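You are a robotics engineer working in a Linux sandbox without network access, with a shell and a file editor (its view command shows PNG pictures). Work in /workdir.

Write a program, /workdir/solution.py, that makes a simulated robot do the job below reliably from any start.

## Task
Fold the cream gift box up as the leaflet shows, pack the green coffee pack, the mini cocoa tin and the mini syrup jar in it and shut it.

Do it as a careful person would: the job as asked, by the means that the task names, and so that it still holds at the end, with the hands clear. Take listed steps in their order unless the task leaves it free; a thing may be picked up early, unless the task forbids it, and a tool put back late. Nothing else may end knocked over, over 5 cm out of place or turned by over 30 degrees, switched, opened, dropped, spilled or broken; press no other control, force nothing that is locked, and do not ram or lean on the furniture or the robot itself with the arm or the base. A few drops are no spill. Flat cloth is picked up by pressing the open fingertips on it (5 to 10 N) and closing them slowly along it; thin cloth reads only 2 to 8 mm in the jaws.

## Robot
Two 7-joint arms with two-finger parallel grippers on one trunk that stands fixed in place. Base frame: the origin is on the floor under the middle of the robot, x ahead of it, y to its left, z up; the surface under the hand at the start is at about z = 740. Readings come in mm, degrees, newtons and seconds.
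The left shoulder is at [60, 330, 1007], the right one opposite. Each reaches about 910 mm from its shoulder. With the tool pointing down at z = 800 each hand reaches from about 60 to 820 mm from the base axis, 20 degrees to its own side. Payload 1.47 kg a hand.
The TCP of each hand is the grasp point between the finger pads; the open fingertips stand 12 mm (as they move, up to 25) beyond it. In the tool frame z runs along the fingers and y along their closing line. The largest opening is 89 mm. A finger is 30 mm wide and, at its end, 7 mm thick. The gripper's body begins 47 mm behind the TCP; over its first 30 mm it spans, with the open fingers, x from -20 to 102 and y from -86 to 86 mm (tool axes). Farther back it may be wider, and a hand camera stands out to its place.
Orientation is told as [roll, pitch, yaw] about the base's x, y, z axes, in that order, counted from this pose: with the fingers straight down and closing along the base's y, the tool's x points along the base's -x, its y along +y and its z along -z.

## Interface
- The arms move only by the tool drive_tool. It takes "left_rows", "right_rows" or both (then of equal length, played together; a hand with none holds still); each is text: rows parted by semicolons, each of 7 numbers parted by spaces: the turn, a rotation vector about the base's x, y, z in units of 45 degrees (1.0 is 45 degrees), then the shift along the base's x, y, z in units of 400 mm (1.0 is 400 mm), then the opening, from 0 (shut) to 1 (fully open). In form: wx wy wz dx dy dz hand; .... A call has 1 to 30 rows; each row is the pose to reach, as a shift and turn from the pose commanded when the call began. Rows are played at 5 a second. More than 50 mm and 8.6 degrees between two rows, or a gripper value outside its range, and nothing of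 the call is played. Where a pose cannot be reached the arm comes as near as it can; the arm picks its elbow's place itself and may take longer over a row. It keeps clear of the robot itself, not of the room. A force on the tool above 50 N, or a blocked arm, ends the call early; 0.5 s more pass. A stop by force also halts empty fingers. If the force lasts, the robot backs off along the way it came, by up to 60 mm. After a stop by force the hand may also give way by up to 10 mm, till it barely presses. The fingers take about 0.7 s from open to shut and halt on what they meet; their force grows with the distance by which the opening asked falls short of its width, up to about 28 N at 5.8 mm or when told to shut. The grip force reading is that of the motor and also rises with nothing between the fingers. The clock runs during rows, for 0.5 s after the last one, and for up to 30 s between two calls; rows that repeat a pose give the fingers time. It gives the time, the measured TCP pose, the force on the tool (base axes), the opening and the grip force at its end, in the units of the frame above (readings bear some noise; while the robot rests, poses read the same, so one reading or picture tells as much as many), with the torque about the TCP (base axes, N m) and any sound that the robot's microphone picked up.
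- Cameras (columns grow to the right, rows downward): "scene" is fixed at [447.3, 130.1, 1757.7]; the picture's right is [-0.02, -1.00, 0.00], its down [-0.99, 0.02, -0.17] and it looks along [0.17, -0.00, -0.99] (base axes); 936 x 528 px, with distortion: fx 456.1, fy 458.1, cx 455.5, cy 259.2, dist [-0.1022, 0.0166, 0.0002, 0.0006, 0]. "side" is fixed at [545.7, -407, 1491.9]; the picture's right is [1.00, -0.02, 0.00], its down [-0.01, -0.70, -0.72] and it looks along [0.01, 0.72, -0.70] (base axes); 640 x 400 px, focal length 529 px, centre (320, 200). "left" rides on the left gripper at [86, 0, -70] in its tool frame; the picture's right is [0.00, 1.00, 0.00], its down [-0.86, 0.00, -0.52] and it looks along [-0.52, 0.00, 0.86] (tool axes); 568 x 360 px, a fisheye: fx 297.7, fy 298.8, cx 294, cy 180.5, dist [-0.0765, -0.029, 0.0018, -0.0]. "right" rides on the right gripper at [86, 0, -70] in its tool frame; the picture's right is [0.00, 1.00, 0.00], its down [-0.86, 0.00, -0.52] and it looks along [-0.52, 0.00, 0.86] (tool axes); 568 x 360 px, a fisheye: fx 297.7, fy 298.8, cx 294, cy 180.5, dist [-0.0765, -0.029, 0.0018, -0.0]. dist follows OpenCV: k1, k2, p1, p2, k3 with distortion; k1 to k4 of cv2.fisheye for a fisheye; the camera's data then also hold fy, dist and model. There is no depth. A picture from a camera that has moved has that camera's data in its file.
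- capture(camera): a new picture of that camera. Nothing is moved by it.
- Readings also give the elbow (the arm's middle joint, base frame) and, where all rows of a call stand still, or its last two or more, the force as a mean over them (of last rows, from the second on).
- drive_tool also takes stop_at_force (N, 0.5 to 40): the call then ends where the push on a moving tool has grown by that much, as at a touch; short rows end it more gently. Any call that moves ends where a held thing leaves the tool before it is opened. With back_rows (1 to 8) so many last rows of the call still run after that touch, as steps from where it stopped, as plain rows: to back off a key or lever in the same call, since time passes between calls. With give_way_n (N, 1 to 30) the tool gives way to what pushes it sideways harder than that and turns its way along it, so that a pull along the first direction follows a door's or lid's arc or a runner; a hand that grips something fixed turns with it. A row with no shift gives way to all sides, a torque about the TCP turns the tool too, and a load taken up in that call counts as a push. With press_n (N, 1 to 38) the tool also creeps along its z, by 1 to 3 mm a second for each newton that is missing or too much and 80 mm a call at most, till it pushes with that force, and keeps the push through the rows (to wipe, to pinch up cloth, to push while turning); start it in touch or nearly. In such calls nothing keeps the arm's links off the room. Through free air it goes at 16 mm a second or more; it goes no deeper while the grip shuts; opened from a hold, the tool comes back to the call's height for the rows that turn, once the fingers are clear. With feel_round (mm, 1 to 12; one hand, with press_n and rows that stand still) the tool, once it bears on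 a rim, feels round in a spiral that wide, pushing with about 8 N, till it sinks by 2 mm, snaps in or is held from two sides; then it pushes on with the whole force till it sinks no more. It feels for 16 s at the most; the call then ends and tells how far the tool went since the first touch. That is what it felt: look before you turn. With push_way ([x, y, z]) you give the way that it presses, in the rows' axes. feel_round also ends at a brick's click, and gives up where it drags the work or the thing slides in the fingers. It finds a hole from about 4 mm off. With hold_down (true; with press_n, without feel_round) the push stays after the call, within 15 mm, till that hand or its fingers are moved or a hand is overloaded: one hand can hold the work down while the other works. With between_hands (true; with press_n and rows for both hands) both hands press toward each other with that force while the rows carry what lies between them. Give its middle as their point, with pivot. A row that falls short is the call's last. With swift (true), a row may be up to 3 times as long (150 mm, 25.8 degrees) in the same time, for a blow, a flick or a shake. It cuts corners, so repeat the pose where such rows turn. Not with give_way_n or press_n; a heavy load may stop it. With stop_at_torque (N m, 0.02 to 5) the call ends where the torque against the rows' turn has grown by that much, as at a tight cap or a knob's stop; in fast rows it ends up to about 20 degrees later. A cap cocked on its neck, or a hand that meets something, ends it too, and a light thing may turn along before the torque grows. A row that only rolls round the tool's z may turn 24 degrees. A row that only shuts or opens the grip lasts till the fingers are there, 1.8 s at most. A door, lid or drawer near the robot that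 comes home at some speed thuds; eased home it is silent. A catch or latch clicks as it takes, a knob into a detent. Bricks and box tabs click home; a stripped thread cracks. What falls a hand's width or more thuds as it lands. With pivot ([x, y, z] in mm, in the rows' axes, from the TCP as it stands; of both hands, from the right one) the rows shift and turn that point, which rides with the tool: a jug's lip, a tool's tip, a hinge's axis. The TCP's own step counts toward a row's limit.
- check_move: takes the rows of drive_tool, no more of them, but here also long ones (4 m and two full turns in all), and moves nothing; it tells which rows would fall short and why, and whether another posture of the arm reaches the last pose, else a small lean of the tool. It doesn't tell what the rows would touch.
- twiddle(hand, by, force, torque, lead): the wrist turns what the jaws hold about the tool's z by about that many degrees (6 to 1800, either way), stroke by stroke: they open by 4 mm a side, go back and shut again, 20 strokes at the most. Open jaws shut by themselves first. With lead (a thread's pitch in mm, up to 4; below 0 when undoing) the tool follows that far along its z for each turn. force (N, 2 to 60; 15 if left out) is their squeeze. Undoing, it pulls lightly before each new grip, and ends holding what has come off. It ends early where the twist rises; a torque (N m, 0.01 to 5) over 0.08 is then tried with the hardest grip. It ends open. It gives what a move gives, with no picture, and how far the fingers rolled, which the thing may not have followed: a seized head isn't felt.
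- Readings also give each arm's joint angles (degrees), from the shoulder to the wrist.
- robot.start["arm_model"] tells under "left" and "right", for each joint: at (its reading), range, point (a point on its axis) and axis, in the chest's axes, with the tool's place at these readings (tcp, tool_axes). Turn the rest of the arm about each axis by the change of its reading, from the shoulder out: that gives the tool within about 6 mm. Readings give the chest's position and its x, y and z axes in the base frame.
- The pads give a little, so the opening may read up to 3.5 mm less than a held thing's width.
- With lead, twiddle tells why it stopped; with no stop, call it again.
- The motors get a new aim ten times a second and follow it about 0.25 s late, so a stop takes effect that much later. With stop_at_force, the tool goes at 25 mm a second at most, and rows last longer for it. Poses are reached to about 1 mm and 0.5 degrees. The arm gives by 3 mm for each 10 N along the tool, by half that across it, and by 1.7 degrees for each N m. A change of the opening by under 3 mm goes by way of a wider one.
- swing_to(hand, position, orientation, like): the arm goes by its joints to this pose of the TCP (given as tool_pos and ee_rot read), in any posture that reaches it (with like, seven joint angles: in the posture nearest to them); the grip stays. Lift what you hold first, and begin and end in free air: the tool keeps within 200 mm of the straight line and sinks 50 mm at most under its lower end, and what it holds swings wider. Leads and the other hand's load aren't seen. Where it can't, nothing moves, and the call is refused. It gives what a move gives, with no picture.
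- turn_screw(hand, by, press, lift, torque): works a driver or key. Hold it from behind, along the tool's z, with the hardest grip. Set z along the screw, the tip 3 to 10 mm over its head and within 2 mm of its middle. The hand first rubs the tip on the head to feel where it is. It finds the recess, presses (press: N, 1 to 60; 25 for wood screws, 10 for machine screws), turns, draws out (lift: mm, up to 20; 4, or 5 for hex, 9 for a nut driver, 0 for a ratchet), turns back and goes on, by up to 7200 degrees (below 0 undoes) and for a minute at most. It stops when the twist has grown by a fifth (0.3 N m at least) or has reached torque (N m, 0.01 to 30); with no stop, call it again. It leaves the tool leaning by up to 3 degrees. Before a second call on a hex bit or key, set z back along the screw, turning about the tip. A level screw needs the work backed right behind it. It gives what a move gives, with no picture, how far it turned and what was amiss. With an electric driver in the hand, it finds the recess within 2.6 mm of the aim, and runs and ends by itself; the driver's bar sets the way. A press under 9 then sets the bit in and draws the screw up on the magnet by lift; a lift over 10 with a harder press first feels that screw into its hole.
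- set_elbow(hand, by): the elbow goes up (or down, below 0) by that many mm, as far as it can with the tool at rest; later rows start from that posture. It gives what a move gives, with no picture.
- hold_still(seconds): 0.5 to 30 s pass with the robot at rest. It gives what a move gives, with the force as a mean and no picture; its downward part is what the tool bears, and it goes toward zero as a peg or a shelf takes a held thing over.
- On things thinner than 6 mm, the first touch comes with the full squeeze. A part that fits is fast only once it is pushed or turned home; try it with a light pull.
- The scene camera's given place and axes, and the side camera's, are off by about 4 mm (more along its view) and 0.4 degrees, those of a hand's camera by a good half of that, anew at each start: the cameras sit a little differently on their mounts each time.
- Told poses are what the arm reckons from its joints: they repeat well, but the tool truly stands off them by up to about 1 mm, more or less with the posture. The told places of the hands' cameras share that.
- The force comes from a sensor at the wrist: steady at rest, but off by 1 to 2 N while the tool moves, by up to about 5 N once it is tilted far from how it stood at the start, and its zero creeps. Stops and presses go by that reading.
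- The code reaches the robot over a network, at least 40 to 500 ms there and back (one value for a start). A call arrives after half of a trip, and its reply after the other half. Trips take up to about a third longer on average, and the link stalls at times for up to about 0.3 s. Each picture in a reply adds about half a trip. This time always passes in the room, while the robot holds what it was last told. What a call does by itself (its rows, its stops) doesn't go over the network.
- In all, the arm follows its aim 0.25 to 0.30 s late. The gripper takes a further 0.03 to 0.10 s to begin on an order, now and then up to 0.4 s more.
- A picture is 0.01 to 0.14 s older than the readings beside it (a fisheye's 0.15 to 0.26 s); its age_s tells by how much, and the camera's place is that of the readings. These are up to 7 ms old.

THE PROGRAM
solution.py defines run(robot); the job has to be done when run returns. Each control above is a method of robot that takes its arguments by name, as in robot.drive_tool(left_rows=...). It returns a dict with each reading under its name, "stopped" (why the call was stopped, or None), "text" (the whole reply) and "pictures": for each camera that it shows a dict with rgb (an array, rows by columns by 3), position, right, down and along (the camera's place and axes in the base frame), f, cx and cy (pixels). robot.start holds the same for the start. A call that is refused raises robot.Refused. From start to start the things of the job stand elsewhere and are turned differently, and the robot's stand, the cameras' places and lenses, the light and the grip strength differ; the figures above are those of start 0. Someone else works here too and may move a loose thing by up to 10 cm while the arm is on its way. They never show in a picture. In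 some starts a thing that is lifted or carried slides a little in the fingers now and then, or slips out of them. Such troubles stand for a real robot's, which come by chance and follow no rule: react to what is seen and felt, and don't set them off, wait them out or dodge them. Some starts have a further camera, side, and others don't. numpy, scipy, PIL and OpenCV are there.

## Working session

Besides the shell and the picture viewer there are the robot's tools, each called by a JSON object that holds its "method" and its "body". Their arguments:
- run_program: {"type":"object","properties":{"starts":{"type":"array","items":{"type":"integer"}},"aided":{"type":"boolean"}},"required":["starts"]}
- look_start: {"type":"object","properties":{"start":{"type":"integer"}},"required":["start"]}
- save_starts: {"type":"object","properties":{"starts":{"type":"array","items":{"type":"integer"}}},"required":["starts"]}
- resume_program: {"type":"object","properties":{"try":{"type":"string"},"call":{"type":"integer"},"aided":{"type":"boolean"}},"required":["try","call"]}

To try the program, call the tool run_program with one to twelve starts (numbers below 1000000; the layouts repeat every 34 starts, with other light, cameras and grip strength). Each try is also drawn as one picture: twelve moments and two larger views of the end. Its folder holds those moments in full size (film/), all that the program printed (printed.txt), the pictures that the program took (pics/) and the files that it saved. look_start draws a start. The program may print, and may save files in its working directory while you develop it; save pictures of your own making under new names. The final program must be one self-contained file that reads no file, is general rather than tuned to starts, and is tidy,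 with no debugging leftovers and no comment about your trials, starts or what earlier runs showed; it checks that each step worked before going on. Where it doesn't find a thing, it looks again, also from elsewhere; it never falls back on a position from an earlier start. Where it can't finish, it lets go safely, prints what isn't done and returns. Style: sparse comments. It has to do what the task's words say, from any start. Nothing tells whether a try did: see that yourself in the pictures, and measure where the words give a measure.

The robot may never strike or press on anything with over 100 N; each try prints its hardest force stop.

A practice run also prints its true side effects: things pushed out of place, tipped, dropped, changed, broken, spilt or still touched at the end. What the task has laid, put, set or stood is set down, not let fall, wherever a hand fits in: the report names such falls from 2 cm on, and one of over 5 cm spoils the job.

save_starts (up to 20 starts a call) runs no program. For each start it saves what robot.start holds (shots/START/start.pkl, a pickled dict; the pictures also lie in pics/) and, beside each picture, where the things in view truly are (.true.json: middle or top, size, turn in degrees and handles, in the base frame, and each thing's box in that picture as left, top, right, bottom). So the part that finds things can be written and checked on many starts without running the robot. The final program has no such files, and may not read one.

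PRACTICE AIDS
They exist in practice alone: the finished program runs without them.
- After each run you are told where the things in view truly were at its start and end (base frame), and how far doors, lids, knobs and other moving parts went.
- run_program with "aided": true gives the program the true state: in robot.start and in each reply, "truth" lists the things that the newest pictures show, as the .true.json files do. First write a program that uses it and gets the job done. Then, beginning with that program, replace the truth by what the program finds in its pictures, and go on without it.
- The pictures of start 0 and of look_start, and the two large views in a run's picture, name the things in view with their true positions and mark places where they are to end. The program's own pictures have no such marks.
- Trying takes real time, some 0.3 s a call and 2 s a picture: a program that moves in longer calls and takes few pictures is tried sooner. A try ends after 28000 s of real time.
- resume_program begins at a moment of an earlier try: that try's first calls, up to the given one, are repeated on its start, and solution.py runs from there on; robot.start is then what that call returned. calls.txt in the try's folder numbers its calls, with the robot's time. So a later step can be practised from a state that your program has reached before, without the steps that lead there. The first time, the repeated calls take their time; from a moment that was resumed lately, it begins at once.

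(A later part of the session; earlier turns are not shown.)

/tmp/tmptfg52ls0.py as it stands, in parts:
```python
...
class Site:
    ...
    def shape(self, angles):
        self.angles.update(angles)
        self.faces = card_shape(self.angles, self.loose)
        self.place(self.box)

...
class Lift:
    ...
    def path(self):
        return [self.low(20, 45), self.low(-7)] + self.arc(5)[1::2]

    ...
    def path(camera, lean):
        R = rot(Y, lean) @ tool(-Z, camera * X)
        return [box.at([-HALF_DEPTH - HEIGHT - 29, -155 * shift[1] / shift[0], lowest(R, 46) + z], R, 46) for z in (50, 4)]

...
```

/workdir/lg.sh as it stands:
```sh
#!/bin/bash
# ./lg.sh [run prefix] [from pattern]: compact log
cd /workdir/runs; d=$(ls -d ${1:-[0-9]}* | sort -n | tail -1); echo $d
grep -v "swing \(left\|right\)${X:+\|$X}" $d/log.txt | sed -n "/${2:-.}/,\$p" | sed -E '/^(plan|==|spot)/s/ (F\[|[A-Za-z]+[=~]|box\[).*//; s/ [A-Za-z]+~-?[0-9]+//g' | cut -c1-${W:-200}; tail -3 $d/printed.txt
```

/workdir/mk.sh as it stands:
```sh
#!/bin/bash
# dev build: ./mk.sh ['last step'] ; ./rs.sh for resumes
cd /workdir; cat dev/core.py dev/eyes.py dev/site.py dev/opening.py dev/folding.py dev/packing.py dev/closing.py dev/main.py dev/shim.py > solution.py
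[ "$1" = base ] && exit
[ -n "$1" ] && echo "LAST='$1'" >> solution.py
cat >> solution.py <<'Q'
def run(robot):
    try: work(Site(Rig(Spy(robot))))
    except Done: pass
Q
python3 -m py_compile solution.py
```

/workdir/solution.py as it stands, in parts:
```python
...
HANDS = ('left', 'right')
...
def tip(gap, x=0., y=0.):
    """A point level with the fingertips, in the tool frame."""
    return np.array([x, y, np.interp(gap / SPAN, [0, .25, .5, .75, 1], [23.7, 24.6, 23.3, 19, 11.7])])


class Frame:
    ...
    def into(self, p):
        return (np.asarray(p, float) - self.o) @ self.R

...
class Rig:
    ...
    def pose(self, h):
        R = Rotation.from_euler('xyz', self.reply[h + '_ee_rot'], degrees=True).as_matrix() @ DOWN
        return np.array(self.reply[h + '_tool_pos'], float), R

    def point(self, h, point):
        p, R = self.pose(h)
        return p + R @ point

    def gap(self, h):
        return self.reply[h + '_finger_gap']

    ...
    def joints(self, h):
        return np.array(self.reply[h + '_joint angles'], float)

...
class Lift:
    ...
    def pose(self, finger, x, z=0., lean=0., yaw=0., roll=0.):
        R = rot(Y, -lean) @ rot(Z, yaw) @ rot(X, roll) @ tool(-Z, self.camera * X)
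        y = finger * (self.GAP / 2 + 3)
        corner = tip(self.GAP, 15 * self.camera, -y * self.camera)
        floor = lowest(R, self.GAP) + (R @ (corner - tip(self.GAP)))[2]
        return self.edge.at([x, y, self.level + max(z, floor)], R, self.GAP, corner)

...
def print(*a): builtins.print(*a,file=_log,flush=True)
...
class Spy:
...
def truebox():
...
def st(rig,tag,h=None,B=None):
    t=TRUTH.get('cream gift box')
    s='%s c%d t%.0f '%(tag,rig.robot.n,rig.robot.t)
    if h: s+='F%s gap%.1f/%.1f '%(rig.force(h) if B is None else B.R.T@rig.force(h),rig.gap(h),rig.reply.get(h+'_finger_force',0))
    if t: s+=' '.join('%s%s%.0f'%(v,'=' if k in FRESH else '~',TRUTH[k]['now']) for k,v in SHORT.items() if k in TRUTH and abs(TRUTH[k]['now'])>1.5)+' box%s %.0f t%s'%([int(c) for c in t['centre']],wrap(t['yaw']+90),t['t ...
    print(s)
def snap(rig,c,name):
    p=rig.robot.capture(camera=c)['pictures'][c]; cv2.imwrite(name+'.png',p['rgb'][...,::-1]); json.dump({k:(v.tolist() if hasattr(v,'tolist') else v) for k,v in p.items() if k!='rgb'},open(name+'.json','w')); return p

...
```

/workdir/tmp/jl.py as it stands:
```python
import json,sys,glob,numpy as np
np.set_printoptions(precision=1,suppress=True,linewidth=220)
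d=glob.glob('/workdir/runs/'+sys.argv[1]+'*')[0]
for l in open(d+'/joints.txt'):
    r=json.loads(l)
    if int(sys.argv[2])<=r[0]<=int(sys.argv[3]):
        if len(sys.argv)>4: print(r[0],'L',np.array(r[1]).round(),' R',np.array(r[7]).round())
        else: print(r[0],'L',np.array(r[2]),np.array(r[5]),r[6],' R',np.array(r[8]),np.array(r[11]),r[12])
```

```bash
cd /workdir
ls runs | tail -4; ls runs/055_start44 runs/055_start44/pics | head -40; sed -n 1,5p runs/055_start44/calls.txt | cut -c1-400; grep -n "stopped" runs/055_start44/calls.txt | cut -c1-200
```

```text
054_start4
054_start9
055_start37
055_start44
runs/055_start44:
calls.txt
film
film.png
pics
printed.txt
solution.py

runs/055_start44/pics:
000_left.json
000_left.png
000_right.json
000_right.png
000_scene.json
000_scene.png
000_side.json
000_side.png
005_scene.json
005_scene.png
010_left.json
010_left.png
013_left.json
013_left.png
020_scene.json
020_scene.png
021_left.json
021_left.png
032_scene.json
032_scene.png
033_left.json
033_left.png
062_scene.json
062_scene.png
063_left.json
063_left.png
064_scene.json
064_scene.png
065_left.json
065_left.png
066_scene.json
1 2.7 s drive_tool
2 9.1 s swing_to
3 10.5 s drive_tool
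4 10.6 s capture
5 14.1 s drive_tool
```

View /workdir/runs/055_start44/film.png

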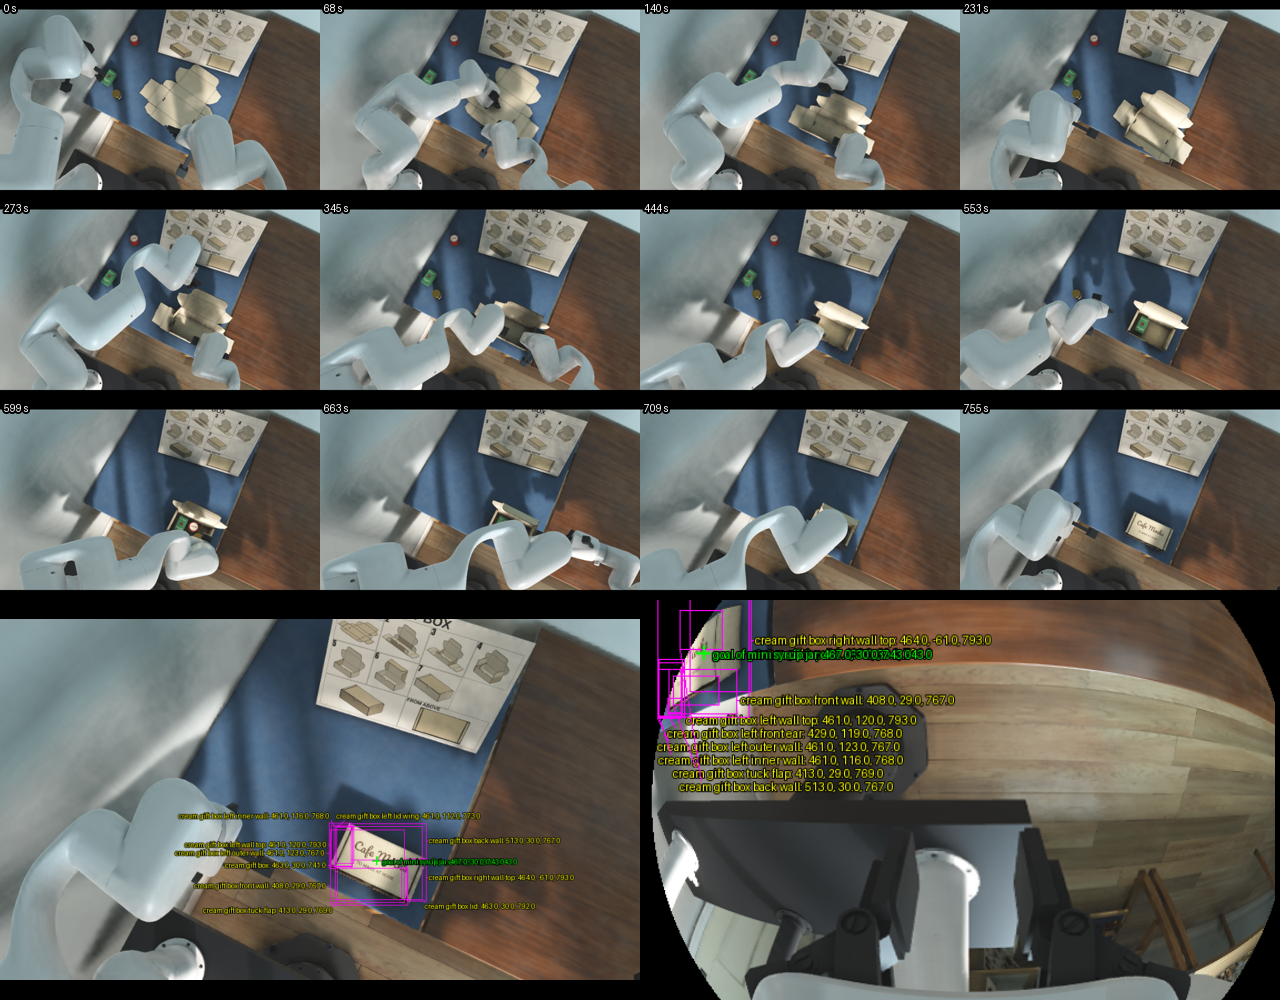

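```bash
cd /workdir; awk '{printf "%s:%s%s ", $1,$2,substr($4,1,1)}' runs/055_start44/calls.txt | cut -c1-4200; ls runs/055_start44/film; ls runs/055_start44/pics/*.png | xargs -n1 basename | tr '\n' ' '
```

```text
1:2.7d 2:9.1s 3:10.5d 4:10.6c 5:14.1d 6:20.9s 7:21.7d 8:21.8c 9:27.4d 10:27.5c 11:30.9d 12:36.2s 13:38.9d 14:42.2d 15:42.2c 16:42.4c 17:44.4d 18:45.2d 19:46.0d 20:46.8d 21:48.0d 22:49.2d 23:50.2d 24:51.0d 25:51.8d 26:51.9c 27:52.0c 28:54.0d 29:54.8d 30:55.6d 31:56.5d 32:57.3d 33:59.1d 34:60.3d 35:61.1d 36:62.6d 37:63.4d 38:64.2d 39:65.0d 40:65.8d 41:68.1d 42:74.7d 43:76.3d 44:78.1d 45:79.3d 46:82.6d 47:85.9d 48:91.9s 49:92.9d 50:93.0c 51:93.2c 52:94.0c 53:94.2c 54:94.7c 55:94.9c 56:95.8c 57:95.9c 58:96.5c 59:98.3d 60:100.8s 61:101.8d 62:101.9c 63:102.0c 64:106.1d 65:108.2d 66:109.2d 67:113.3d 68:115.9d 69:116.0c 70:116.1c 71:116.2c 72:119.2d 73:120.6d 74:121.4d 75:122.2d 76:123.0d 77:123.8d 78:125.0d 79:126.2d 80:127.2d 81:128.2d 82:131.6d 83:133.2d 84:135.2d 85:136.6d 86:139.8d 87:141.3d 88:142.7d 89:144.3d 90:146.1d 91:148.8d 92:152.6d 93:154.8d 94:154.9c 95:155.0c 96:155.7c 97:155.9c 98:158.3d 99:161.3s 100:163.0d 101:167.2d 102:170.0d 103:173.4d 104:176.6d 105:178.0d 106:179.0d 107:181.0d 108:183.8d 109:186.3d 110:188.1d 111:188.2c 112:188.4c 113:190.4d 114:195.6s 115:197.3d 116:200.7d 117:201.8d 118:202.7d 119:204.2d 120:204.2c 121:204.4c 122:211.7d 123:214.1d 124:215.1d 125:216.3d 126:217.9d 127:219.1d 128:224.3s 129:225.3d 130:231.0d 131:231.0c 132:231.2c 133:231.9c 134:232.1c 135:232.6c 136:236.2d 137:236.3c 138:236.4c 139:240.3d 140:241.9d 141:247.5d 142:248.5d 143:249.7d 144:252.5d 145:252.6c 146:252.7c 147:253.4c 148:253.6c 149:254.1c 150:258.2d 151:258.3c 152:258.5c 153:262.3d 154:263.9d 155:264.9d 156:267.1d 157:267.9d 158:269.0d 159:272.2s 160:273.1d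 161:273.3c 162:273.4c 163:273.6c 164:275.3d 165:278.1s 166:279.1d 167:282.5d 168:283.5d 169:285.1d 170:286.5d 171:286.6c 172:286.7c 173:294.8d 174:299.0d 175:301.8d 176:305.2d 177:308.4d 178:310.6d 179:311.8d 180:314.1d 181:316.9d 182:319.3d 183:321.2d 184:321.3c 185:321.4c 186:322.0c 187:322.1c 188:326.4d 189:329.1d 190:330.6d 191:331.6d 192:332.6d 193:333.6d 194:334.6d 195:335.6d 196:336.7d 197:337.7d 198:338.9d 199:339.7d 200:340.5d 201:340.6c 202:340.7c 203:343.0d 204:344.4d 205:344.5c 206:344.6c 207:345.3c 208:345.4c 209:347.4d 210:350.2s 211:352.0d 212:355.4d 213:359.2d 214:362.5d 215:363.5d 216:364.6d 217:365.6d 218:366.6d 219:367.6d 220:369.0d 221:370.6d 222:371.8d 223:372.6d 224:373.4d 225:374.2d 226:375.0d 227:376.2d 228:377.2d 229:378.0d 230:379.6d 231:379.7c 232:379.8c 233:382.0d 234:388.8s 235:389.8d 236:392.4d 237:393.6d 238:394.4d 239:395.8d 240:397.2d 241:397.3c 242:397.4c 243:400.1d 244:402.7s 245:404.5d 246:407.9d 247:411.8d 248:414.9d 249:415.9d 250:416.9d 251:417.9d 252:419.4d 253:420.4d 254:421.2d 255:422.0d 256:423.8d 257:425.4d 258:426.6d 259:427.4d 260:428.2d 261:429.0d 262:429.8d 263:431.0d 264:431.8d 265:433.4d 266:434.8d 267:436.0d 268:437.8d 269:443.5s 270:444.7d 271:444.8c 272:450.4d 273:452.5s 274:453.9d 275:454.0c 276:455.4d 277:458.0d 278:459.5d 279:462.5d 280:464.9d 281:465.7d 282:466.5d 283:467.6d 284:468.3d 285:469.1d 286:469.9d 287:470.7d 288:471.5d 289:472.3d 290:473.1d 291:473.9d 292:474.7d 293:476.4d 294:477.8d 295:477.8c 296:480.1d 297:480.2c 298:481.5d 299:486.9s 300:488.1d 301:488.2c 302:489.6d 303:492.4d 304:493.6d 305:494.6d 306:495.8d 307:497.3d 308:502.9s 309:503.9d 310:504.0c 311:505.6d 312:507.9s 313:509.1d 314:509.2c 315:510.6d 316:513.2d 317:514.9d 318:517.1d 319:517.2c 320:517.4c 321:520.6d 322:523.1d 323:523.9d 324:524.7d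 325:525.5d 326:526.3d 327:527.1d 328:527.9d 329:528.7d 330:529.5d 331:530.3d 332:531.3d 333:532.1d 334:532.9d 335:534.7d 336:536.1d 337:536.2c 338:538.0d 339:540.3s 340:542.2d 341:542.3c 342:544.5d 343:547.1d 344:548.6d 345:552.8d 346:552.9c 347:553.0c 348:556.5d 349:558.9d 350:559.7d 351:560.5d 352:561.3d 353:562.1d 354:562.9d 355:563.7d 356:564.5d 357:565.3d 358:566.1d 359:567.1d 360:568.6d 361:568.7c 362:571.9d 363:572.0c 364:573.5d 365:576.1d 366:577.8d 367:580.3d 368:580.3c 369:580.5c 370:584.1d 371:586.6d 372:587.4d 373:588.2d 374:589.0d 375:589.8d 376:590.6d 377:591.4d 378:592.2d 379:593.1d 380:593.9d 381:594.7d 382:595.5d 383:596.2d 384:597.7d 385:599.2d 386:599.3c 387:599.4c 388:602.1d 389:604.7d 390:605.7d 391:606.5d 392:608.0d 393:611.2s 394:612.9d 395:617.2d 396:618.4d 397:623.9d 39
00_0s.png
01_68s.png
02_140s.png
03_231s.png
04_273s.png
05_345s.png
06_444s.png
07_553s.png
08_599s.png
09_663s.png
10_709s.png
11_755s.png
000_left.png 000_right.png 000_scene.png 000_side.png 005_scene.png 010_left.png 013_left.png 020_scene.png 021_left.png 032_scene.png 033_left.png 062_scene.png 063_left.png 064_scene.png 065_left.png 066_scene.png 067_left.png 068_scene.png 069_left.png 070_scene.png 075_scene.png 076_left.png 084_left.png 085_scene.png 086_left.png 113_scene.png 114_left.png 115_scene.png 116_left.png 133_scene.png 134_left.png 143_scene.png 144_left.png 156_scene.png 157_left.png 158_scene.png 159_left.png 160_scene.png 162_scene.png 163_left.png 171_scene.png 172_left.png 173_scene.png 174_left.png 175_scene.png 177_scene.png 178_left.png 188_left.png 189_scene.png 190_left.png 198_scene.png 199_left.png 213_scene.png 214_left.png 215_scene.png 216_left.png 231_scene.png 232_left.png 235_scene.png 236_left.png 237_scene.png 238_left.png 262_scene.png 263_left.png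 272_scene.png 273_left.png 304_scene.png 308_left.png 329_scene.png 331_left.png 335_left.png 345_scene.png 349_left.png 354_scene.png 355_left.png 372_scene.png 376_left.png 381_scene.png 382_left.png 396_scene.png 398_left.png 403_scene.png 404_left.png 421_scene.png 422_left.png 437_scene.png 438_left.png 456_left.png 457_scene.png 458_left.png 459_scene.png 460_left.png 479_left.png 480_scene.png 481_left.png 482_scene.png 483_left.png 501_left.png 502_scene.png 503_left.png 
```

```bash
cd /workdir; cat last.sh; p=runs/055_start44/pics; ./last.sh $p/133_scene.png $p/134_left.png $p/143_scene.png $p/156_scene.png $p/304_scene.png $p/308_left.png $p/329_scene.png $p/331_left.png $p/335_left.png >/dev/null 2>&1; ls -la tmp/a.png
```

```text
#!/bin/bash
cd /workdir/runs; d=$(ls | sort -n | tail -1); echo $d; cd $d; cut -c1-${W:-260} log.txt | tail -${N:-80}; tail -5 printed.txt
rm -f /workdir/tmp/a.png; [ $# -gt 0 ] && python3 - "$@" <<'P'
import cv2,sys,numpy as np,os
ims=[]
for n in sys.argv[1:]:
    if not os.path.exists(n+'.png'): continue
    i=cv2.imread(n+'.png')
    if i.shape[0]==360: i=i[::-1,::-1]
    if i.shape[0]==528: i=i[100:400,230:710]
    i=cv2.resize(i,(640,400)).copy(); cv2.putText(i,n,(5,20),0,.7,(0,255,255),2); ims.append(i)
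if not ims: sys.exit()
c=2 if len(ims)<=4 else 3
while len(ims)%c: ims.append(ims[0]*0)
cv2.imwrite('/workdir/tmp/a.png',np.vstack([np.hstack(ims[k:k+c]) for k in range(0,len(ims),c)]))
P
truels: cannot access 'tmp/a.png': No such file or directory
```

View /workdir/tmp/a.png

```text
The path /workdir/tmp/a.png does not exist. Please provide a valid path.
```

```bash
cd /workdir; cat > mon.sh <<'Q'
#!/bin/bash
# ./mon.sh RUNDIR name... : montage of pics/NAME.png into tmp/a.png
cd /workdir/runs/$1; shift; python3 - "$@" <<'P'
import cv2,sys,numpy as np,os
ims=[]
for n in sys.argv[1:]:
    f=[k for k in (n+'.png','pics/'+n+'.png','film/'+n+'.png') if os.path.exists(k)]
    if not f: continue
    i=cv2.imread(f[0])
    if i.shape[0]==360: i=i[::-1,::-1]
    if i.shape[0]==528: i=i[100:400,230:710]
    i=cv2.resize(i,(512,320)).copy(); cv2.putText(i,n,(5,20),0,.7,(0,255,255),2); ims.append(i)
c=2 if len(ims)<=4 else 3
while len(ims)%c: ims.append(ims[0]*0)
cv2.imwrite('/workdir/tmp/a.png',np.vstack([np.hstack(ims[k:k+c]) for k in range(0,len(ims),c)]))
P
Q
chmod +x mon.sh; ./mon.sh 055_start44 133_scene 134_left 143_scene 156_scene 304_scene 308_left 329_scene 331_left 335_left
```

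```text
(no output)
```

View /workdir/tmp/a.png

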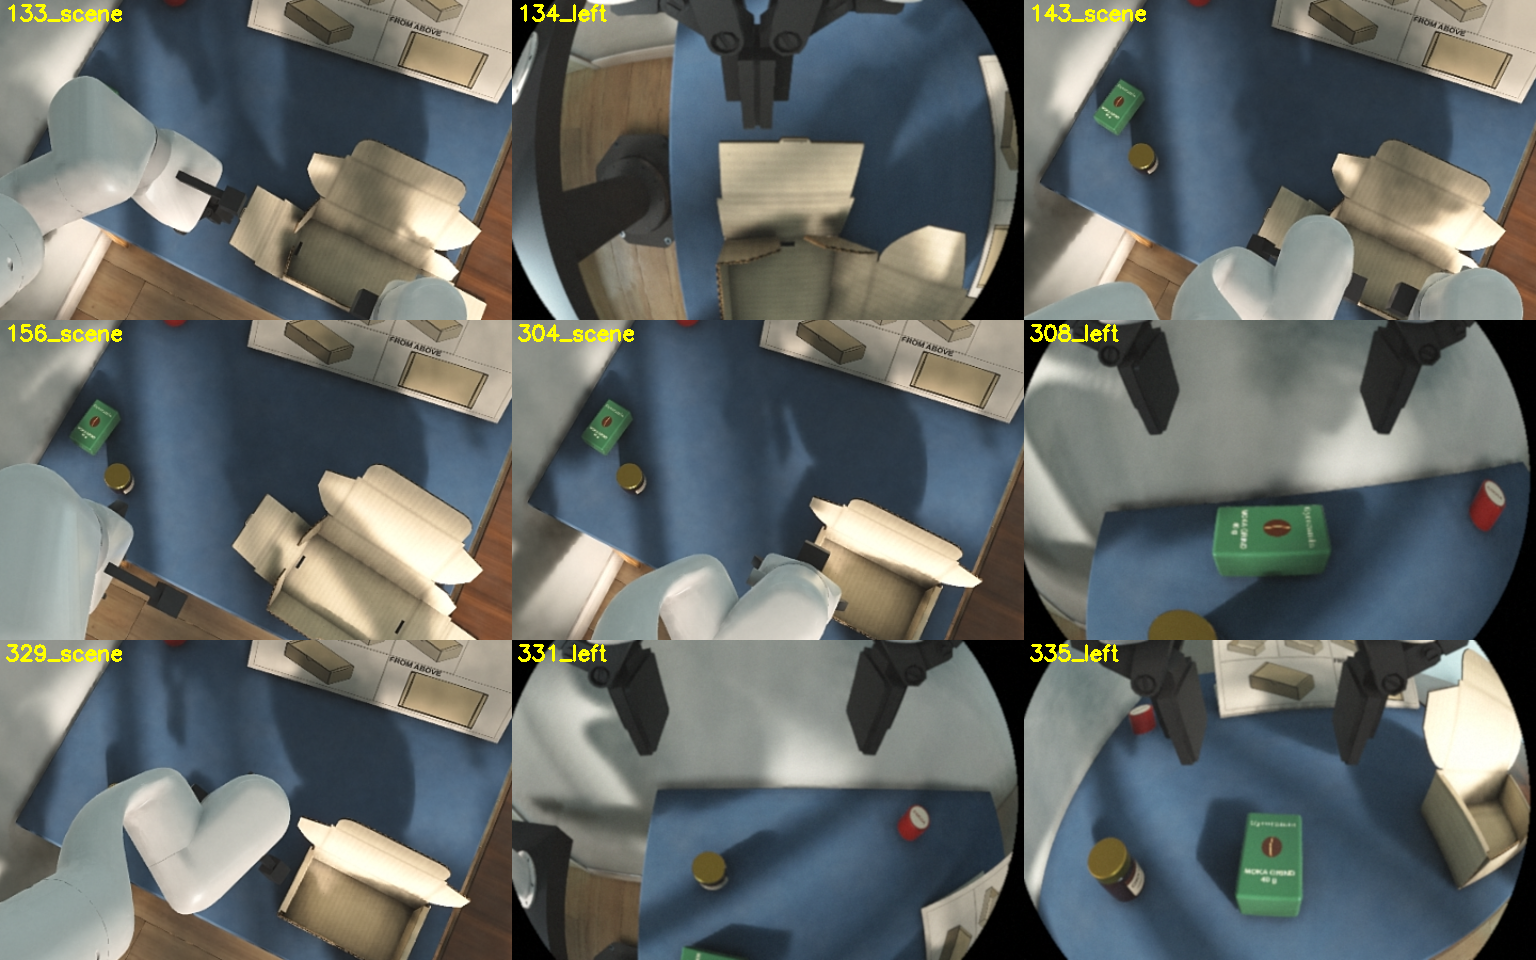

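```bash
cd /workdir; ./mon.sh 055_start44 335_left 345_scene 349_left 160_scene; ./mk.sh 'pack the coffee pack'
```

```text
(no output)
```

View /workdir/tmp/a.png

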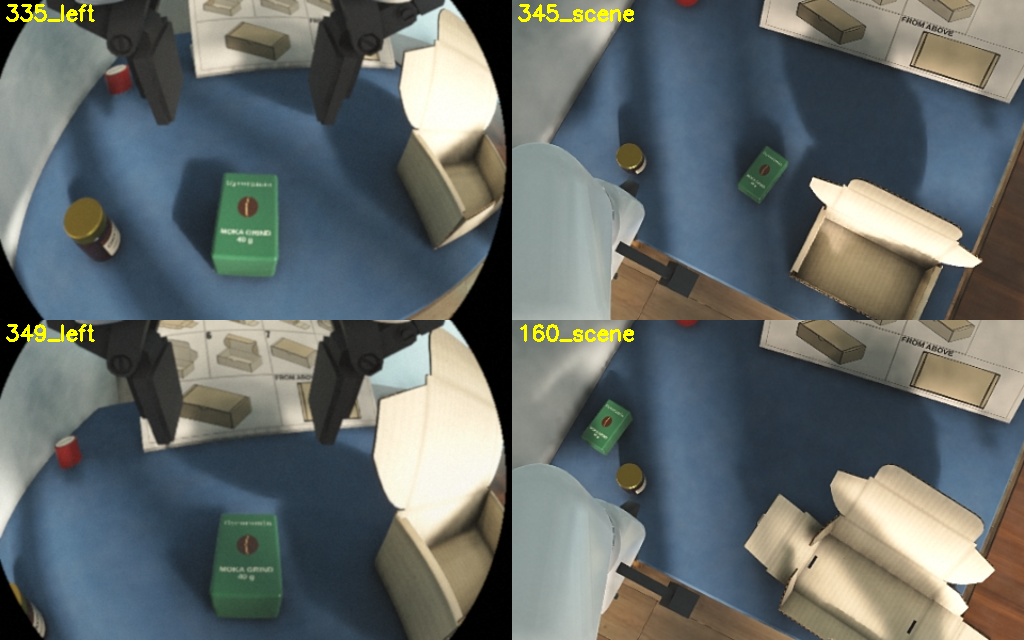

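{"method": "run_program", "body": {"starts": [44], "aided": true}}

```text
start 44: the program ran to its end; ended at 435 s after 273 calls; force stops 0; side effects: none; picture: runs/056_start44/film.png
truly, at the start (base frame, mm): cream gift box middle [538.0, 111.0, 741.0], turned -101.0 degrees; green coffee pack middle [530.0, 480.0, 756.0], turned -97.0 degrees; cream gift box inside top [541.0, 110.0, 743.0], turned -101.0 degrees; mini cocoa tin middle [765.0, 465.0, 758.0], turned -54.0 degrees; mini syrup jar middle [472.0, 405.0, 760.0], turned 14.0 degrees; cream gift box right front ear middle [441.0, 16.0, 741.0], turned to -0.0 degrees (shut 90.0, open 0.0); cream gift box front wall middle [462.0, 126.0, 741.0], turned to 0.0 degrees (shut 90.0, open 0.0); cream gift box right outer wall middle [514.0, -6.0, 741.0], turned to -0.0 degrees (shut 90.0, open 0.0); cream gift box right wall top middle [508.0, -34.0, 741.0], turned to -0.0 degrees (shut 90.0, open 0.0); cream gift box right inner wall middle [503.0, -61.0, 741.0], turned to 0.0 degrees (shut 90.0, open 0.0); cream gift box left inner wall middle [572.0, 283.0, 741.0], turned to 0.0 degrees (shut 90.0, open 0.0); cream gift box left front ear middle [486.0, 236.0, 741.0], turned to -0.0 degrees (shut 90.0, open 0.0); cream gift box left wall top middle [567.0, 256.0, 741.0], turned to -0.0 degrees (shut 90.0, open 0.0); cream gift box right back ear middle [589.0, -14.0, 741.0], turned to 0.0 degrees (shut 90.0, open 0.0); cream gift box left outer wall middle [561.0, 228.0, 741.0], turned to -0.0 degrees (shut 90.0, open 0.0); cream gift box back wall middle [613.0, 96.0, 741.0], turned to -0.0 degrees (shut 90.0, open 0.0)
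truly, at the end (base frame, mm): cream gift box middle [472.0, 19.0, 741.0], turned -91.0 degrees; green coffee pack middle [475.0, 65.0, 759.0], turned -91.0 degrees; cream gift box inside top [476.0, 19.0, 743.0], turned -91.0 degrees; mini cocoa tin middle [765.0, 465.0, 758.0], turned -54.0 degrees; mini syrup jar middle [472.0, 405.0, 760.0], turned 14.0 degrees; cream gift box left wall top middle [474.0, 110.0, 792.0], turned to 92.5 degrees (shut 90.0, open 0.0); cream gift box lid middle [533.0, 18.0, 842.0], turned to 0.0 degrees (shut 90.0, open 0.0); cream gift box left lid wing middle [534.0, 119.0, 843.0], turned to 0.7 degrees (shut 90.0, open 0.0); cream gift box left front ear middle [442.0, 110.0, 768.0], turned to 89.4 degrees (shut 90.0, open 0.0); cream gift box left inner wall middle [474.0, 106.0, 768.0], turned to 86.7 degrees (shut 90.0, open 0.0); cream gift box front wall middle [419.0, 20.0, 767.0], turned to 84.6 degrees (shut 90.0, open 0.0); cream gift box left outer wall middle [474.0, 113.0, 767.0], turned to 89.4 degrees (shut 90.0, open 0.0); cream gift box tuck flap middle [539.0, 18.0, 914.0], turned to -0.3 degrees (shut 90.0, open 0.0); cream gift box left back ear middle [505.0, 109.0, 767.0], turned to 89.4 degrees (shut 90.0, open 0.0); cream gift box back wall middle [526.0, 18.0, 767.0], turned to 85.0 degrees (shut 90.0, open 0.0); cream gift box right wall top middle [471.0, -71.0, 792.0], turned to 92.8 degrees (shut 90.0, open 0.0)
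truly, parts that move: cream gift box right front ear turns from 90 (shut) to 0 (open) degrees: -0 at the start, -0 to 156.6 on the way, 89.4 at the end; cream gift box front wall turns from 90 (shut) to 0 (open) degrees: 0 at the start, 0 to 91.7 on the way, 84.6 at the end; cream gift box right outer wall turns from 90 (shut) to 0 (open) degrees: -0 at the start, -0 to 90.5 on the way, 89.4 at the end; cream gift box right wall top turns from 90 (shut) to 0 (open) degrees: -0 at the start, -0 to 94.6 on the way, 92.8 at the end; cream gift box right inner wall turns from 90 (shut) to 0 (open) degrees: 0 at the start, 0 to 101.8 on the way, 86.3 at the end; cream gift box left inner wall turns from 90 (shut) to 0 (open) degrees: 0 at the start, 0 to 108.8 on the way, 86.7 at the end; cream gift box left front ear turns from 90 (shut) to 0 (open) degrees: -0 at the start, -0 to 153.9 on the way, 89.4 at the end; cream gift box left wall top turns from 90 (shut) to 0 (open) degrees: -0 at the start, -0 to 97.4 on the way, 92.5 at the end
```

```bash
cd /workdir; ./mk.sh base; cat >> solution.py <<'Q'
def run(robot):
    rig=Rig(Spy(robot))
    for c in ('scene','left','right'): snap(rig,c,c)
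    B=truebox()
    for h in HANDS:
        st(rig,h,h,B); print(B.into(rig.point(h,tip(rig.gap(h)))), rig.joints(h), rig.pose(h)[0])
    print(robot.start['text'][:1500])
Q
```

```text
(no output)
```

{"method": "resume_program", "body": {"try": "055_start44", "call": 122, "aided": true}}

```text
start 44: the program ran to its end; ended at 212 s after 3 calls; force stops 0; side effects: gift front is still touched; picture: runs/057_start44/film.png
truly, at the start (base frame, mm): cream gift box middle [538.0, 111.0, 741.0], turned -101.0 degrees; green coffee pack middle [530.0, 480.0, 756.0], turned -97.0 degrees; cream gift box inside top [541.0, 110.0, 743.0], turned -101.0 degrees; mini cocoa tin middle [765.0, 465.0, 758.0], turned -54.0 degrees; mini syrup jar middle [472.0, 405.0, 760.0], turned 14.0 degrees; cream gift box right front ear middle [441.0, 16.0, 741.0], turned to -0.0 degrees (shut 90.0, open 0.0); cream gift box front wall middle [462.0, 126.0, 741.0], turned to 0.0 degrees (shut 90.0, open 0.0); cream gift box right outer wall middle [514.0, -6.0, 741.0], turned to -0.0 degrees (shut 90.0, open 0.0); cream gift box right wall top middle [508.0, -34.0, 741.0], turned to -0.0 degrees (shut 90.0, open 0.0); cream gift box right inner wall middle [503.0, -61.0, 741.0], turned to 0.0 degrees (shut 90.0, open 0.0); cream gift box left inner wall middle [572.0, 283.0, 741.0], turned to 0.0 degrees (shut 90.0, open 0.0); cream gift box left front ear middle [486.0, 236.0, 741.0], turned to -0.0 degrees (shut 90.0, open 0.0); cream gift box left wall top middle [567.0, 256.0, 741.0], turned to -0.0 degrees (shut 90.0, open 0.0); cream gift box right back ear middle [589.0, -14.0, 741.0], turned to 0.0 degrees (shut 90.0, open 0.0); cream gift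 box left outer wall middle [561.0, 228.0, 741.0], turned to -0.0 degrees (shut 90.0, open 0.0); cream gift box back wall middle [613.0, 96.0, 741.0], turned to -0.0 degrees (shut 90.0, open 0.0)
truly, at the end (base frame, mm): cream gift box middle [472.0, 16.0, 742.0], turned -90.0 degrees; green coffee pack middle [530.0, 480.0, 756.0], turned -97.0 degrees; cream gift box inside top [476.0, 16.0, 743.0], turned -90.0 degrees; mini cocoa tin middle [765.0, 465.0, 758.0], turned -54.0 degrees; mini syrup jar middle [472.0, 405.0, 760.0], turned 14.0 degrees; cream gift box left front ear middle [442.0, 108.0, 766.0], turned to 83.1 degrees (shut 90.0, open 0.0); cream gift box front wall middle [421.0, 16.0, 767.0], turned to 89.2 degrees (shut 90.0, open 0.0); cream gift box left outer wall middle [472.0, 130.0, 757.0], turned to 35.1 degrees (shut 90.0, open 0.0); cream gift box left wall top middle [472.0, 154.0, 773.0], turned to 1.3 degrees (shut 90.0, open 0.0); cream gift box right lid wing middle [571.0, -84.0, 832.0], turned to 0.1 degrees (shut 90.0, open 0.0); cream gift box left back ear middle [516.0, 112.0, 773.0], turned to 73.5 degrees (shut 90.0, open 0.0); cream gift box right back ear middle [536.0, -96.0, 763.0], turned to -0.7 degrees (shut 90.0, open 0.0); cream gift box left inner wall middle [472.0, 176.0, 790.0], turned to 1.3 degrees (shut 90.0, open 0.0); cream gift box right inner wall middle [473.0, -160.0, 743.0], turned to 0.1 degrees (shut 90.0, open 0.0); cream gift box right wall top middle [473.0, -132.0, 742.0], turned to 0.3 degrees (shut 90.0, open 0.0); cream gift box back wall middle [536.0, 16.0, 764.0], turned to 62.7 degrees (shut 90.0, open 0.0)
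truly, parts that move: cream gift box right front ear turns from 90 (shut) to 0 (open) degrees: -0 at the start, -0 to -0 on the way, 0 at the end; cream gift box front wall turns from 90 (shut) to 0 (open) degrees: 0 at the start, 0 to 89.8 on the way, 89.2 at the end; cream gift box right outer wall turns from 90 (shut) to 0 (open) degrees: -0 at the start, -0 to 0.7 on the way, 0.6 at the end; cream gift box right wall top turns from 90 (shut) to 0 (open) degrees: -0 at the start, -0 to 0.3 on the way, 0.3 at the end; cream gift box right inner wall turns from 90 (shut) to 0 (open) degrees: 0 at the start, 0 to 0.1 on the way, 0.1 at the end; cream gift box left inner wall turns from 90 (shut) to 0 (open) degrees: 0 at the start, 0 to 6.8 on the way, 1.3 at the end; cream gift box left front ear turns from 90 (shut) to 0 (open) degrees: -0 at the start, -0 to 154.6 on the way, 83.1 at the end; cream gift box left wall top turns from 90 (shut) to 0 (open) degrees: -0 at the start, -0 to 7.8 on the way, 1.3 at the end
```

```bash
cd /workdir; cat runs/057_start44/log.txt | cut -c1-900; ./mon.sh 057_start44 scene left right; X='spot\|locate' W=200 ./lg.sh 056 'right ears' | head -12; python3 tmp/jl.py 056_start44 112 126 j
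```

```text
left c3 t212 F[-0.6 -0.1  1.3] gap2.7/20.0 F=89 B=63 Lfe=83 Lbe=74 Lo=35 box[472, 16, 742] 0 t0
[-51.7  60.3  17.3] [ 70.1  14.9 -35.1 137.9  30.4  28.6  99.8] [420.2  78.8 780.9]
right c3 t212 F[ 0.7  0.5 -0.3] gap0.0/17.8 F=89 B=63 Lfe=83 Lbe=74 Lo=35 box[472, 16, 742] 0 t0
[  92.3 -174.9   65.3] [  32.4   30.2  -35.   114.6   71.9   68.3 -136. ] [ 565.4 -175.6  822. ]
t: 211.7
left_tool_pos: [420.2, 78.8, 780.9]
left_ee_rot: [0.4, -7.2, -89.7]
left_force: [-0.6, -0.1, 1.3]
left_torque: [-0.1, -0.16, -0.06]
left_finger_gap: 2.7
left_finger_force: 20.0
left_joint angles: [70.1, 14.9, -35.1, 137.9, 30.4, 28.6, 99.8]
left_elbow: [128.1, 230.9, 1279.3]
right_tool_pos: [565.4, -175.6, 822.0]
right_ee_rot: [0.0, 45.2, -90.0]
right_force: [0.7, 0.5, -0.3]
right_torque: [0.0, 0.09, 0.1]
right_finger_gap: 0.0
right_finger_force: 17.8
right_joint angles: [32.4, 30.2, -35.0, 114.6, 71.9, 68.3, -136.0]
right_elbow: [231.8, -257.1, 1239.0]
right joints allow a turn about the tool's z of: [310.0, -40.0]
chest position: [-0.0, -0.3, 1007.0]
chest axes: [[1.0, 0.0, 0.0], [0.0, 1.0, 0.0], [0.0, 0.0, 1.0]]
056_start44
== turn in the right ears c114 t191
plan 0 least 12 swing L c114 t191
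take front wall L c119 t205 F[ 0.9  0.7 -0.3] gap2.7/20.3 F=90 B=62 Lfe=84 Lbe=74 Lo=37 box[473, 16, 742] 0 t0
plan 0 least 14 R c123 t208
rear R c125 t220 F[-0.1 -0.1 -0.2] gap0.0/17.1 F=89 B=65 Lfe=83 Lbe=74 Lo=36 Rbe=145 box[474, 16, 742] 0 t0
front R c127 t226 F[ 0.8 -0.8 -0.2] gap0.0/17.4 F=89 Lfe=83 Lbe=74 Lo=36 Rfe=157 Rbe=74 box[473, 16, 742] 0 t0
risen R c132 t237 F[ 0.1 -0.6 -1.4] gap0.0/17.4 F=58 Lfe=82 Lbe=74 Lo=36 Rfe=85 Rbe=86 Ro=83 Rt=7 Ri=6 box[473, 17, 742] 0 t0
gauge right wall 36 (30/23) c136 t241 F=89 B=62 Lfe=83 Lbe=74 Lo=36 Rfe=83 Ro=36 box[473, 16, 742] 0 t0
== lock the left wall c136 t241
plan 0 least 45 R c138 t241
take pair of ears R c142 t252 F[ 0.5  0.  -0.7] gap3.0/19.9 F=89 Lfe=84 Lbe=74 Lo=36 Rfe=90 Rbe=90 Ro=36 box[473, 16, 742] 0 t0
112 L [  42.   -1.  -42.  141.   47.   51. -125.]  R [ 75.  21. -36. 130.  21.  34. 113.]
115 L [ 37. -19. -36. 132.  26.  65. -99.]  R [ 75.  21. -36. 130.  21.  34. 113.]
116 L [ 72. -14. -37. 122.  -3.  65. 126.]  R [ 75.  21. -36. 130.  21.  35. 114.]
117 L [ 70.   2. -38. 137.  12.  38. 113.]  R [ 75.  21. -36. 130.  21.  35. 114.]
118 L [ 70.  16. -36. 137.  31.  29.  99.]  R [ 75.  21. -36. 130.  21.  35. 114.]
119 L [ 70.  16. -36. 137.  31.  29.  99.]  R [ 75.  21. -36. 130.  21.  35. 113.]
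120 L [ 71.  15. -36. 138.  31.  29.  99.]  R [ 75.  21. -36. 130.  21.  35. 113.]
121 L [ 71.  15. -36. 138.  31.  29.  99.]  R [ 79.   8. -42. 127.   7.  47. 123.]
124 L [ 71.  15. -36. 138.  31.  29.  99.]  R [  34.   30.  -36.  115.   73.   68. -136.]
125 L [ 71.  15. -36. 138.  31.  29.  99.]  R [  47.   24.  -27.  132.  106.   44. -168.]
126 L [ 70.  15. -36. 138.  31.  29.  99.]  R [  41.    6.  -33.  150.   76.   49. -146.]
```

View /workdir/tmp/a.png

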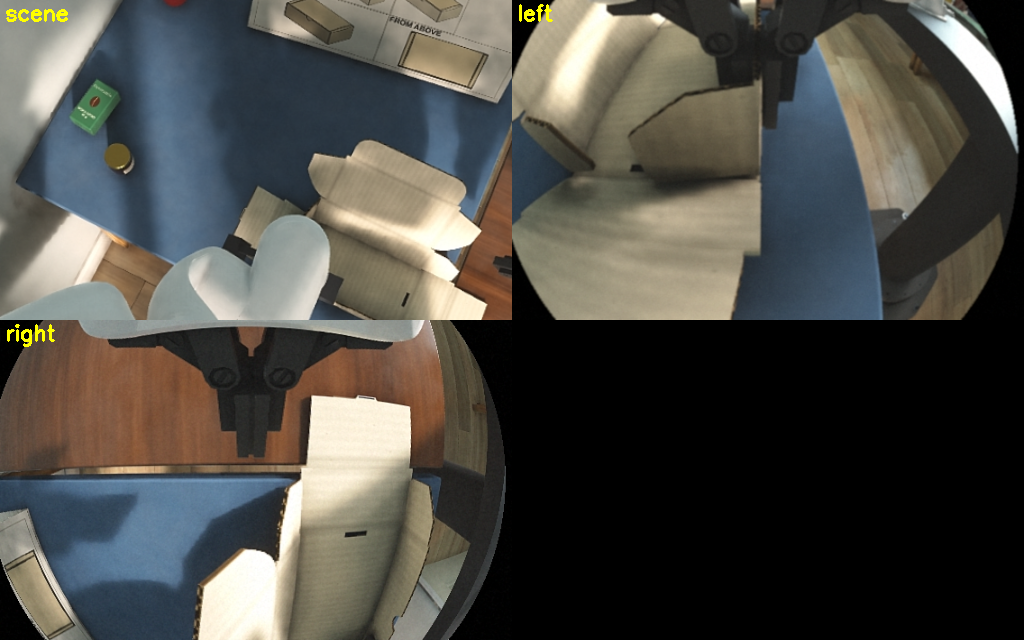

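{"method": "resume_program", "body": {"try": "055_start44", "call": 123, "aided": true}}

```text
start 44: the program ran to its end; ended at 215 s after 3 calls; force stops 1, the hardest at 50 N; side effects: gift front is still touched; gift right back ear is still touched; picture: runs/058_start44/film.png
truly, at the start (base frame, mm): cream gift box middle [538.0, 111.0, 741.0], turned -101.0 degrees; green coffee pack middle [530.0, 480.0, 756.0], turned -97.0 degrees; cream gift box inside top [541.0, 110.0, 743.0], turned -101.0 degrees; mini cocoa tin middle [765.0, 465.0, 758.0], turned -54.0 degrees; mini syrup jar middle [472.0, 405.0, 760.0], turned 14.0 degrees; cream gift box right front ear middle [441.0, 16.0, 741.0], turned to -0.0 degrees (shut 90.0, open 0.0); cream gift box front wall middle [462.0, 126.0, 741.0], turned to 0.0 degrees (shut 90.0, open 0.0); cream gift box right outer wall middle [514.0, -6.0, 741.0], turned to -0.0 degrees (shut 90.0, open 0.0); cream gift box right wall top middle [508.0, -34.0, 741.0], turned to -0.0 degrees (shut 90.0, open 0.0); cream gift box right inner wall middle [503.0, -61.0, 741.0], turned to 0.0 degrees (shut 90.0, open 0.0); cream gift box left inner wall middle [572.0, 283.0, 741.0], turned to 0.0 degrees (shut 90.0, open 0.0); cream gift box left front ear middle [486.0, 236.0, 741.0], turned to -0.0 degrees (shut 90.0, open 0.0); cream gift box left wall top middle [567.0, 256.0, 741.0], turned to -0.0 degrees (shut 90.0, open 0.0); cream gift box right back ear middle [589.0, -14.0, 741.0], turned to 0.0 degrees (shut 90.0, open 0.0); cream gift box left outer wall middle [561.0, 228.0, 741.0], turned to -0.0 degrees (shut 90.0, open 0.0); cream gift box back wall middle [613.0, 96.0,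 741.0], turned to -0.0 degrees (shut 90.0, open 0.0)
truly, at the end (base frame, mm): cream gift box middle [472.0, 16.0, 742.0], turned -90.0 degrees; green coffee pack middle [530.0, 480.0, 756.0], turned -97.0 degrees; cream gift box inside top [476.0, 16.0, 743.0], turned -90.0 degrees; mini cocoa tin middle [765.0, 465.0, 758.0], turned -54.0 degrees; mini syrup jar middle [472.0, 405.0, 760.0], turned 14.0 degrees; cream gift box right back ear middle [534.0, -96.0, 764.0], turned to 3.9 degrees (shut 90.0, open 0.0); cream gift box left front ear middle [442.0, 109.0, 767.0], turned to 82.8 degrees (shut 90.0, open 0.0); cream gift box front wall middle [420.0, 16.0, 767.0], turned to 89.0 degrees (shut 90.0, open 0.0); cream gift box right lid wing middle [571.0, -84.0, 832.0], turned to 0.1 degrees (shut 90.0, open 0.0); cream gift box left outer wall middle [472.0, 130.0, 757.0], turned to 35.1 degrees (shut 90.0, open 0.0); cream gift box right outer wall middle [473.0, -103.0, 742.0], turned to 0.6 degrees (shut 90.0, open 0.0); cream gift box right wall top middle [473.0, -132.0, 742.0], turned to 0.3 degrees (shut 90.0, open 0.0); cream gift box left wall top middle [472.0, 154.0, 773.0], turned to 1.3 degrees (shut 90.0, open 0.0); cream gift box right inner wall middle [473.0, -160.0, 743.0], turned to 0.1 degrees (shut 90.0, open 0.0); cream gift box left back ear middle [515.0, 112.0, 773.0], turned to 73.5 degrees (shut 90.0, open 0.0); cream gift box left inner wall middle [472.0, 176.0, 790.0], turned to 1.3 degrees (shut 90.0, open 0.0)
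truly, parts that move: cream gift box right front ear turns from 90 (shut) to 0 (open) degrees: -0 at the start, -0 to -0 on the way, -0 at the end; cream gift box front wall turns from 90 (shut) to 0 (open) degrees: 0 at the start, 0 to 89.1 on the way, 89 at the end; cream gift box right outer wall turns from 90 (shut) to 0 (open) degrees: -0 at the start, -0 to 0.6 on the way, 0.6 at the end; cream gift box right wall top turns from 90 (shut) to 0 (open) degrees: -0 at the start, -0 to 0.3 on the way, 0.3 at the end; cream gift box right inner wall turns from 90 (shut) to 0 (open) degrees: 0 at the start, 0 to 0.1 on the way, 0.1 at the end; cream gift box left inner wall turns from 90 (shut) to 0 (open) degrees: 0 at the start, 0 to 1.3 on the way, 1.3 at the end; cream gift box left front ear turns from 90 (shut) to 0 (open) degrees: -0 at the start, -0 to 83 on the way, 82.8 at the end; cream gift box left wall top turns from 90 (shut) to 0 (open) degrees: -0 at the start, -0 to 1.3 on the way, 1.3 at the end
```

```bash
cd /workdir; cat runs/058_start44/log.txt | cut -c1-400 | head -24; ./mon.sh 058_start44 scene left right
```

```text
   ! call 0 stopped in row 10 (right hand): the force on the tool passed its limit at 50 N (the readin {}
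left c3 t214 F[-0.1  0.2  0.4] gap2.7/20.0 F=89 Lfe=83 Lbe=74 Lo=35 Rbe=4 box[472, 16, 742] 0 t0
[-51.9  60.1  17.4] [ 70.1  14.7 -35.2 138.1  30.3  28.4  99.8] [420.   79.1 781. ]
right c3 t214 F[ 0.6  0.4 -0.3] gap0.0/0.1 F=89 Lfe=83 Lbe=74 Lo=35 Rbe=4 box[472, 16, 742] 0 t0
[  82.4 -115.    11.5] [  36.3   36.   -30.2  115.    81.1   62.1 -139. ] [ 554.4 -115.8  768.2]
t: 214.1
left_tool_pos: [420.0, 79.1, 781.0]
left_ee_rot: [0.5, -7.2, -89.8]
left_force: [-0.1, 0.2, 0.4]
left_torque: [-0.02, -0.1, -0.07]
left_finger_gap: 2.7
left_finger_force: 20.0
left_joint angles: [70.1, 14.7, -35.2, 138.1, 30.3, 28.4, 99.8]
left_elbow: [128.1, 230.9, 1279.3]
right_tool_pos: [554.4, -115.8, 768.2]
right_ee_rot: [0.1, 45.2, -90.1]
right_force: [0.6, 0.4, -0.3]
right_torque: [0.02, 0.05, 0.06]
right_finger_gap: 0.0
right_finger_force: 0.1
right_joint angles: [36.3, 36.0, -30.2, 115.0, 81.1, 62.1, -139.0]
right_elbow: [243.8, -227.1, 1217.0]
right joints allow a turn about the tool's z of: [310.0, -30.0]
chest position: [-0.0, -0.3, 1007.0]
```

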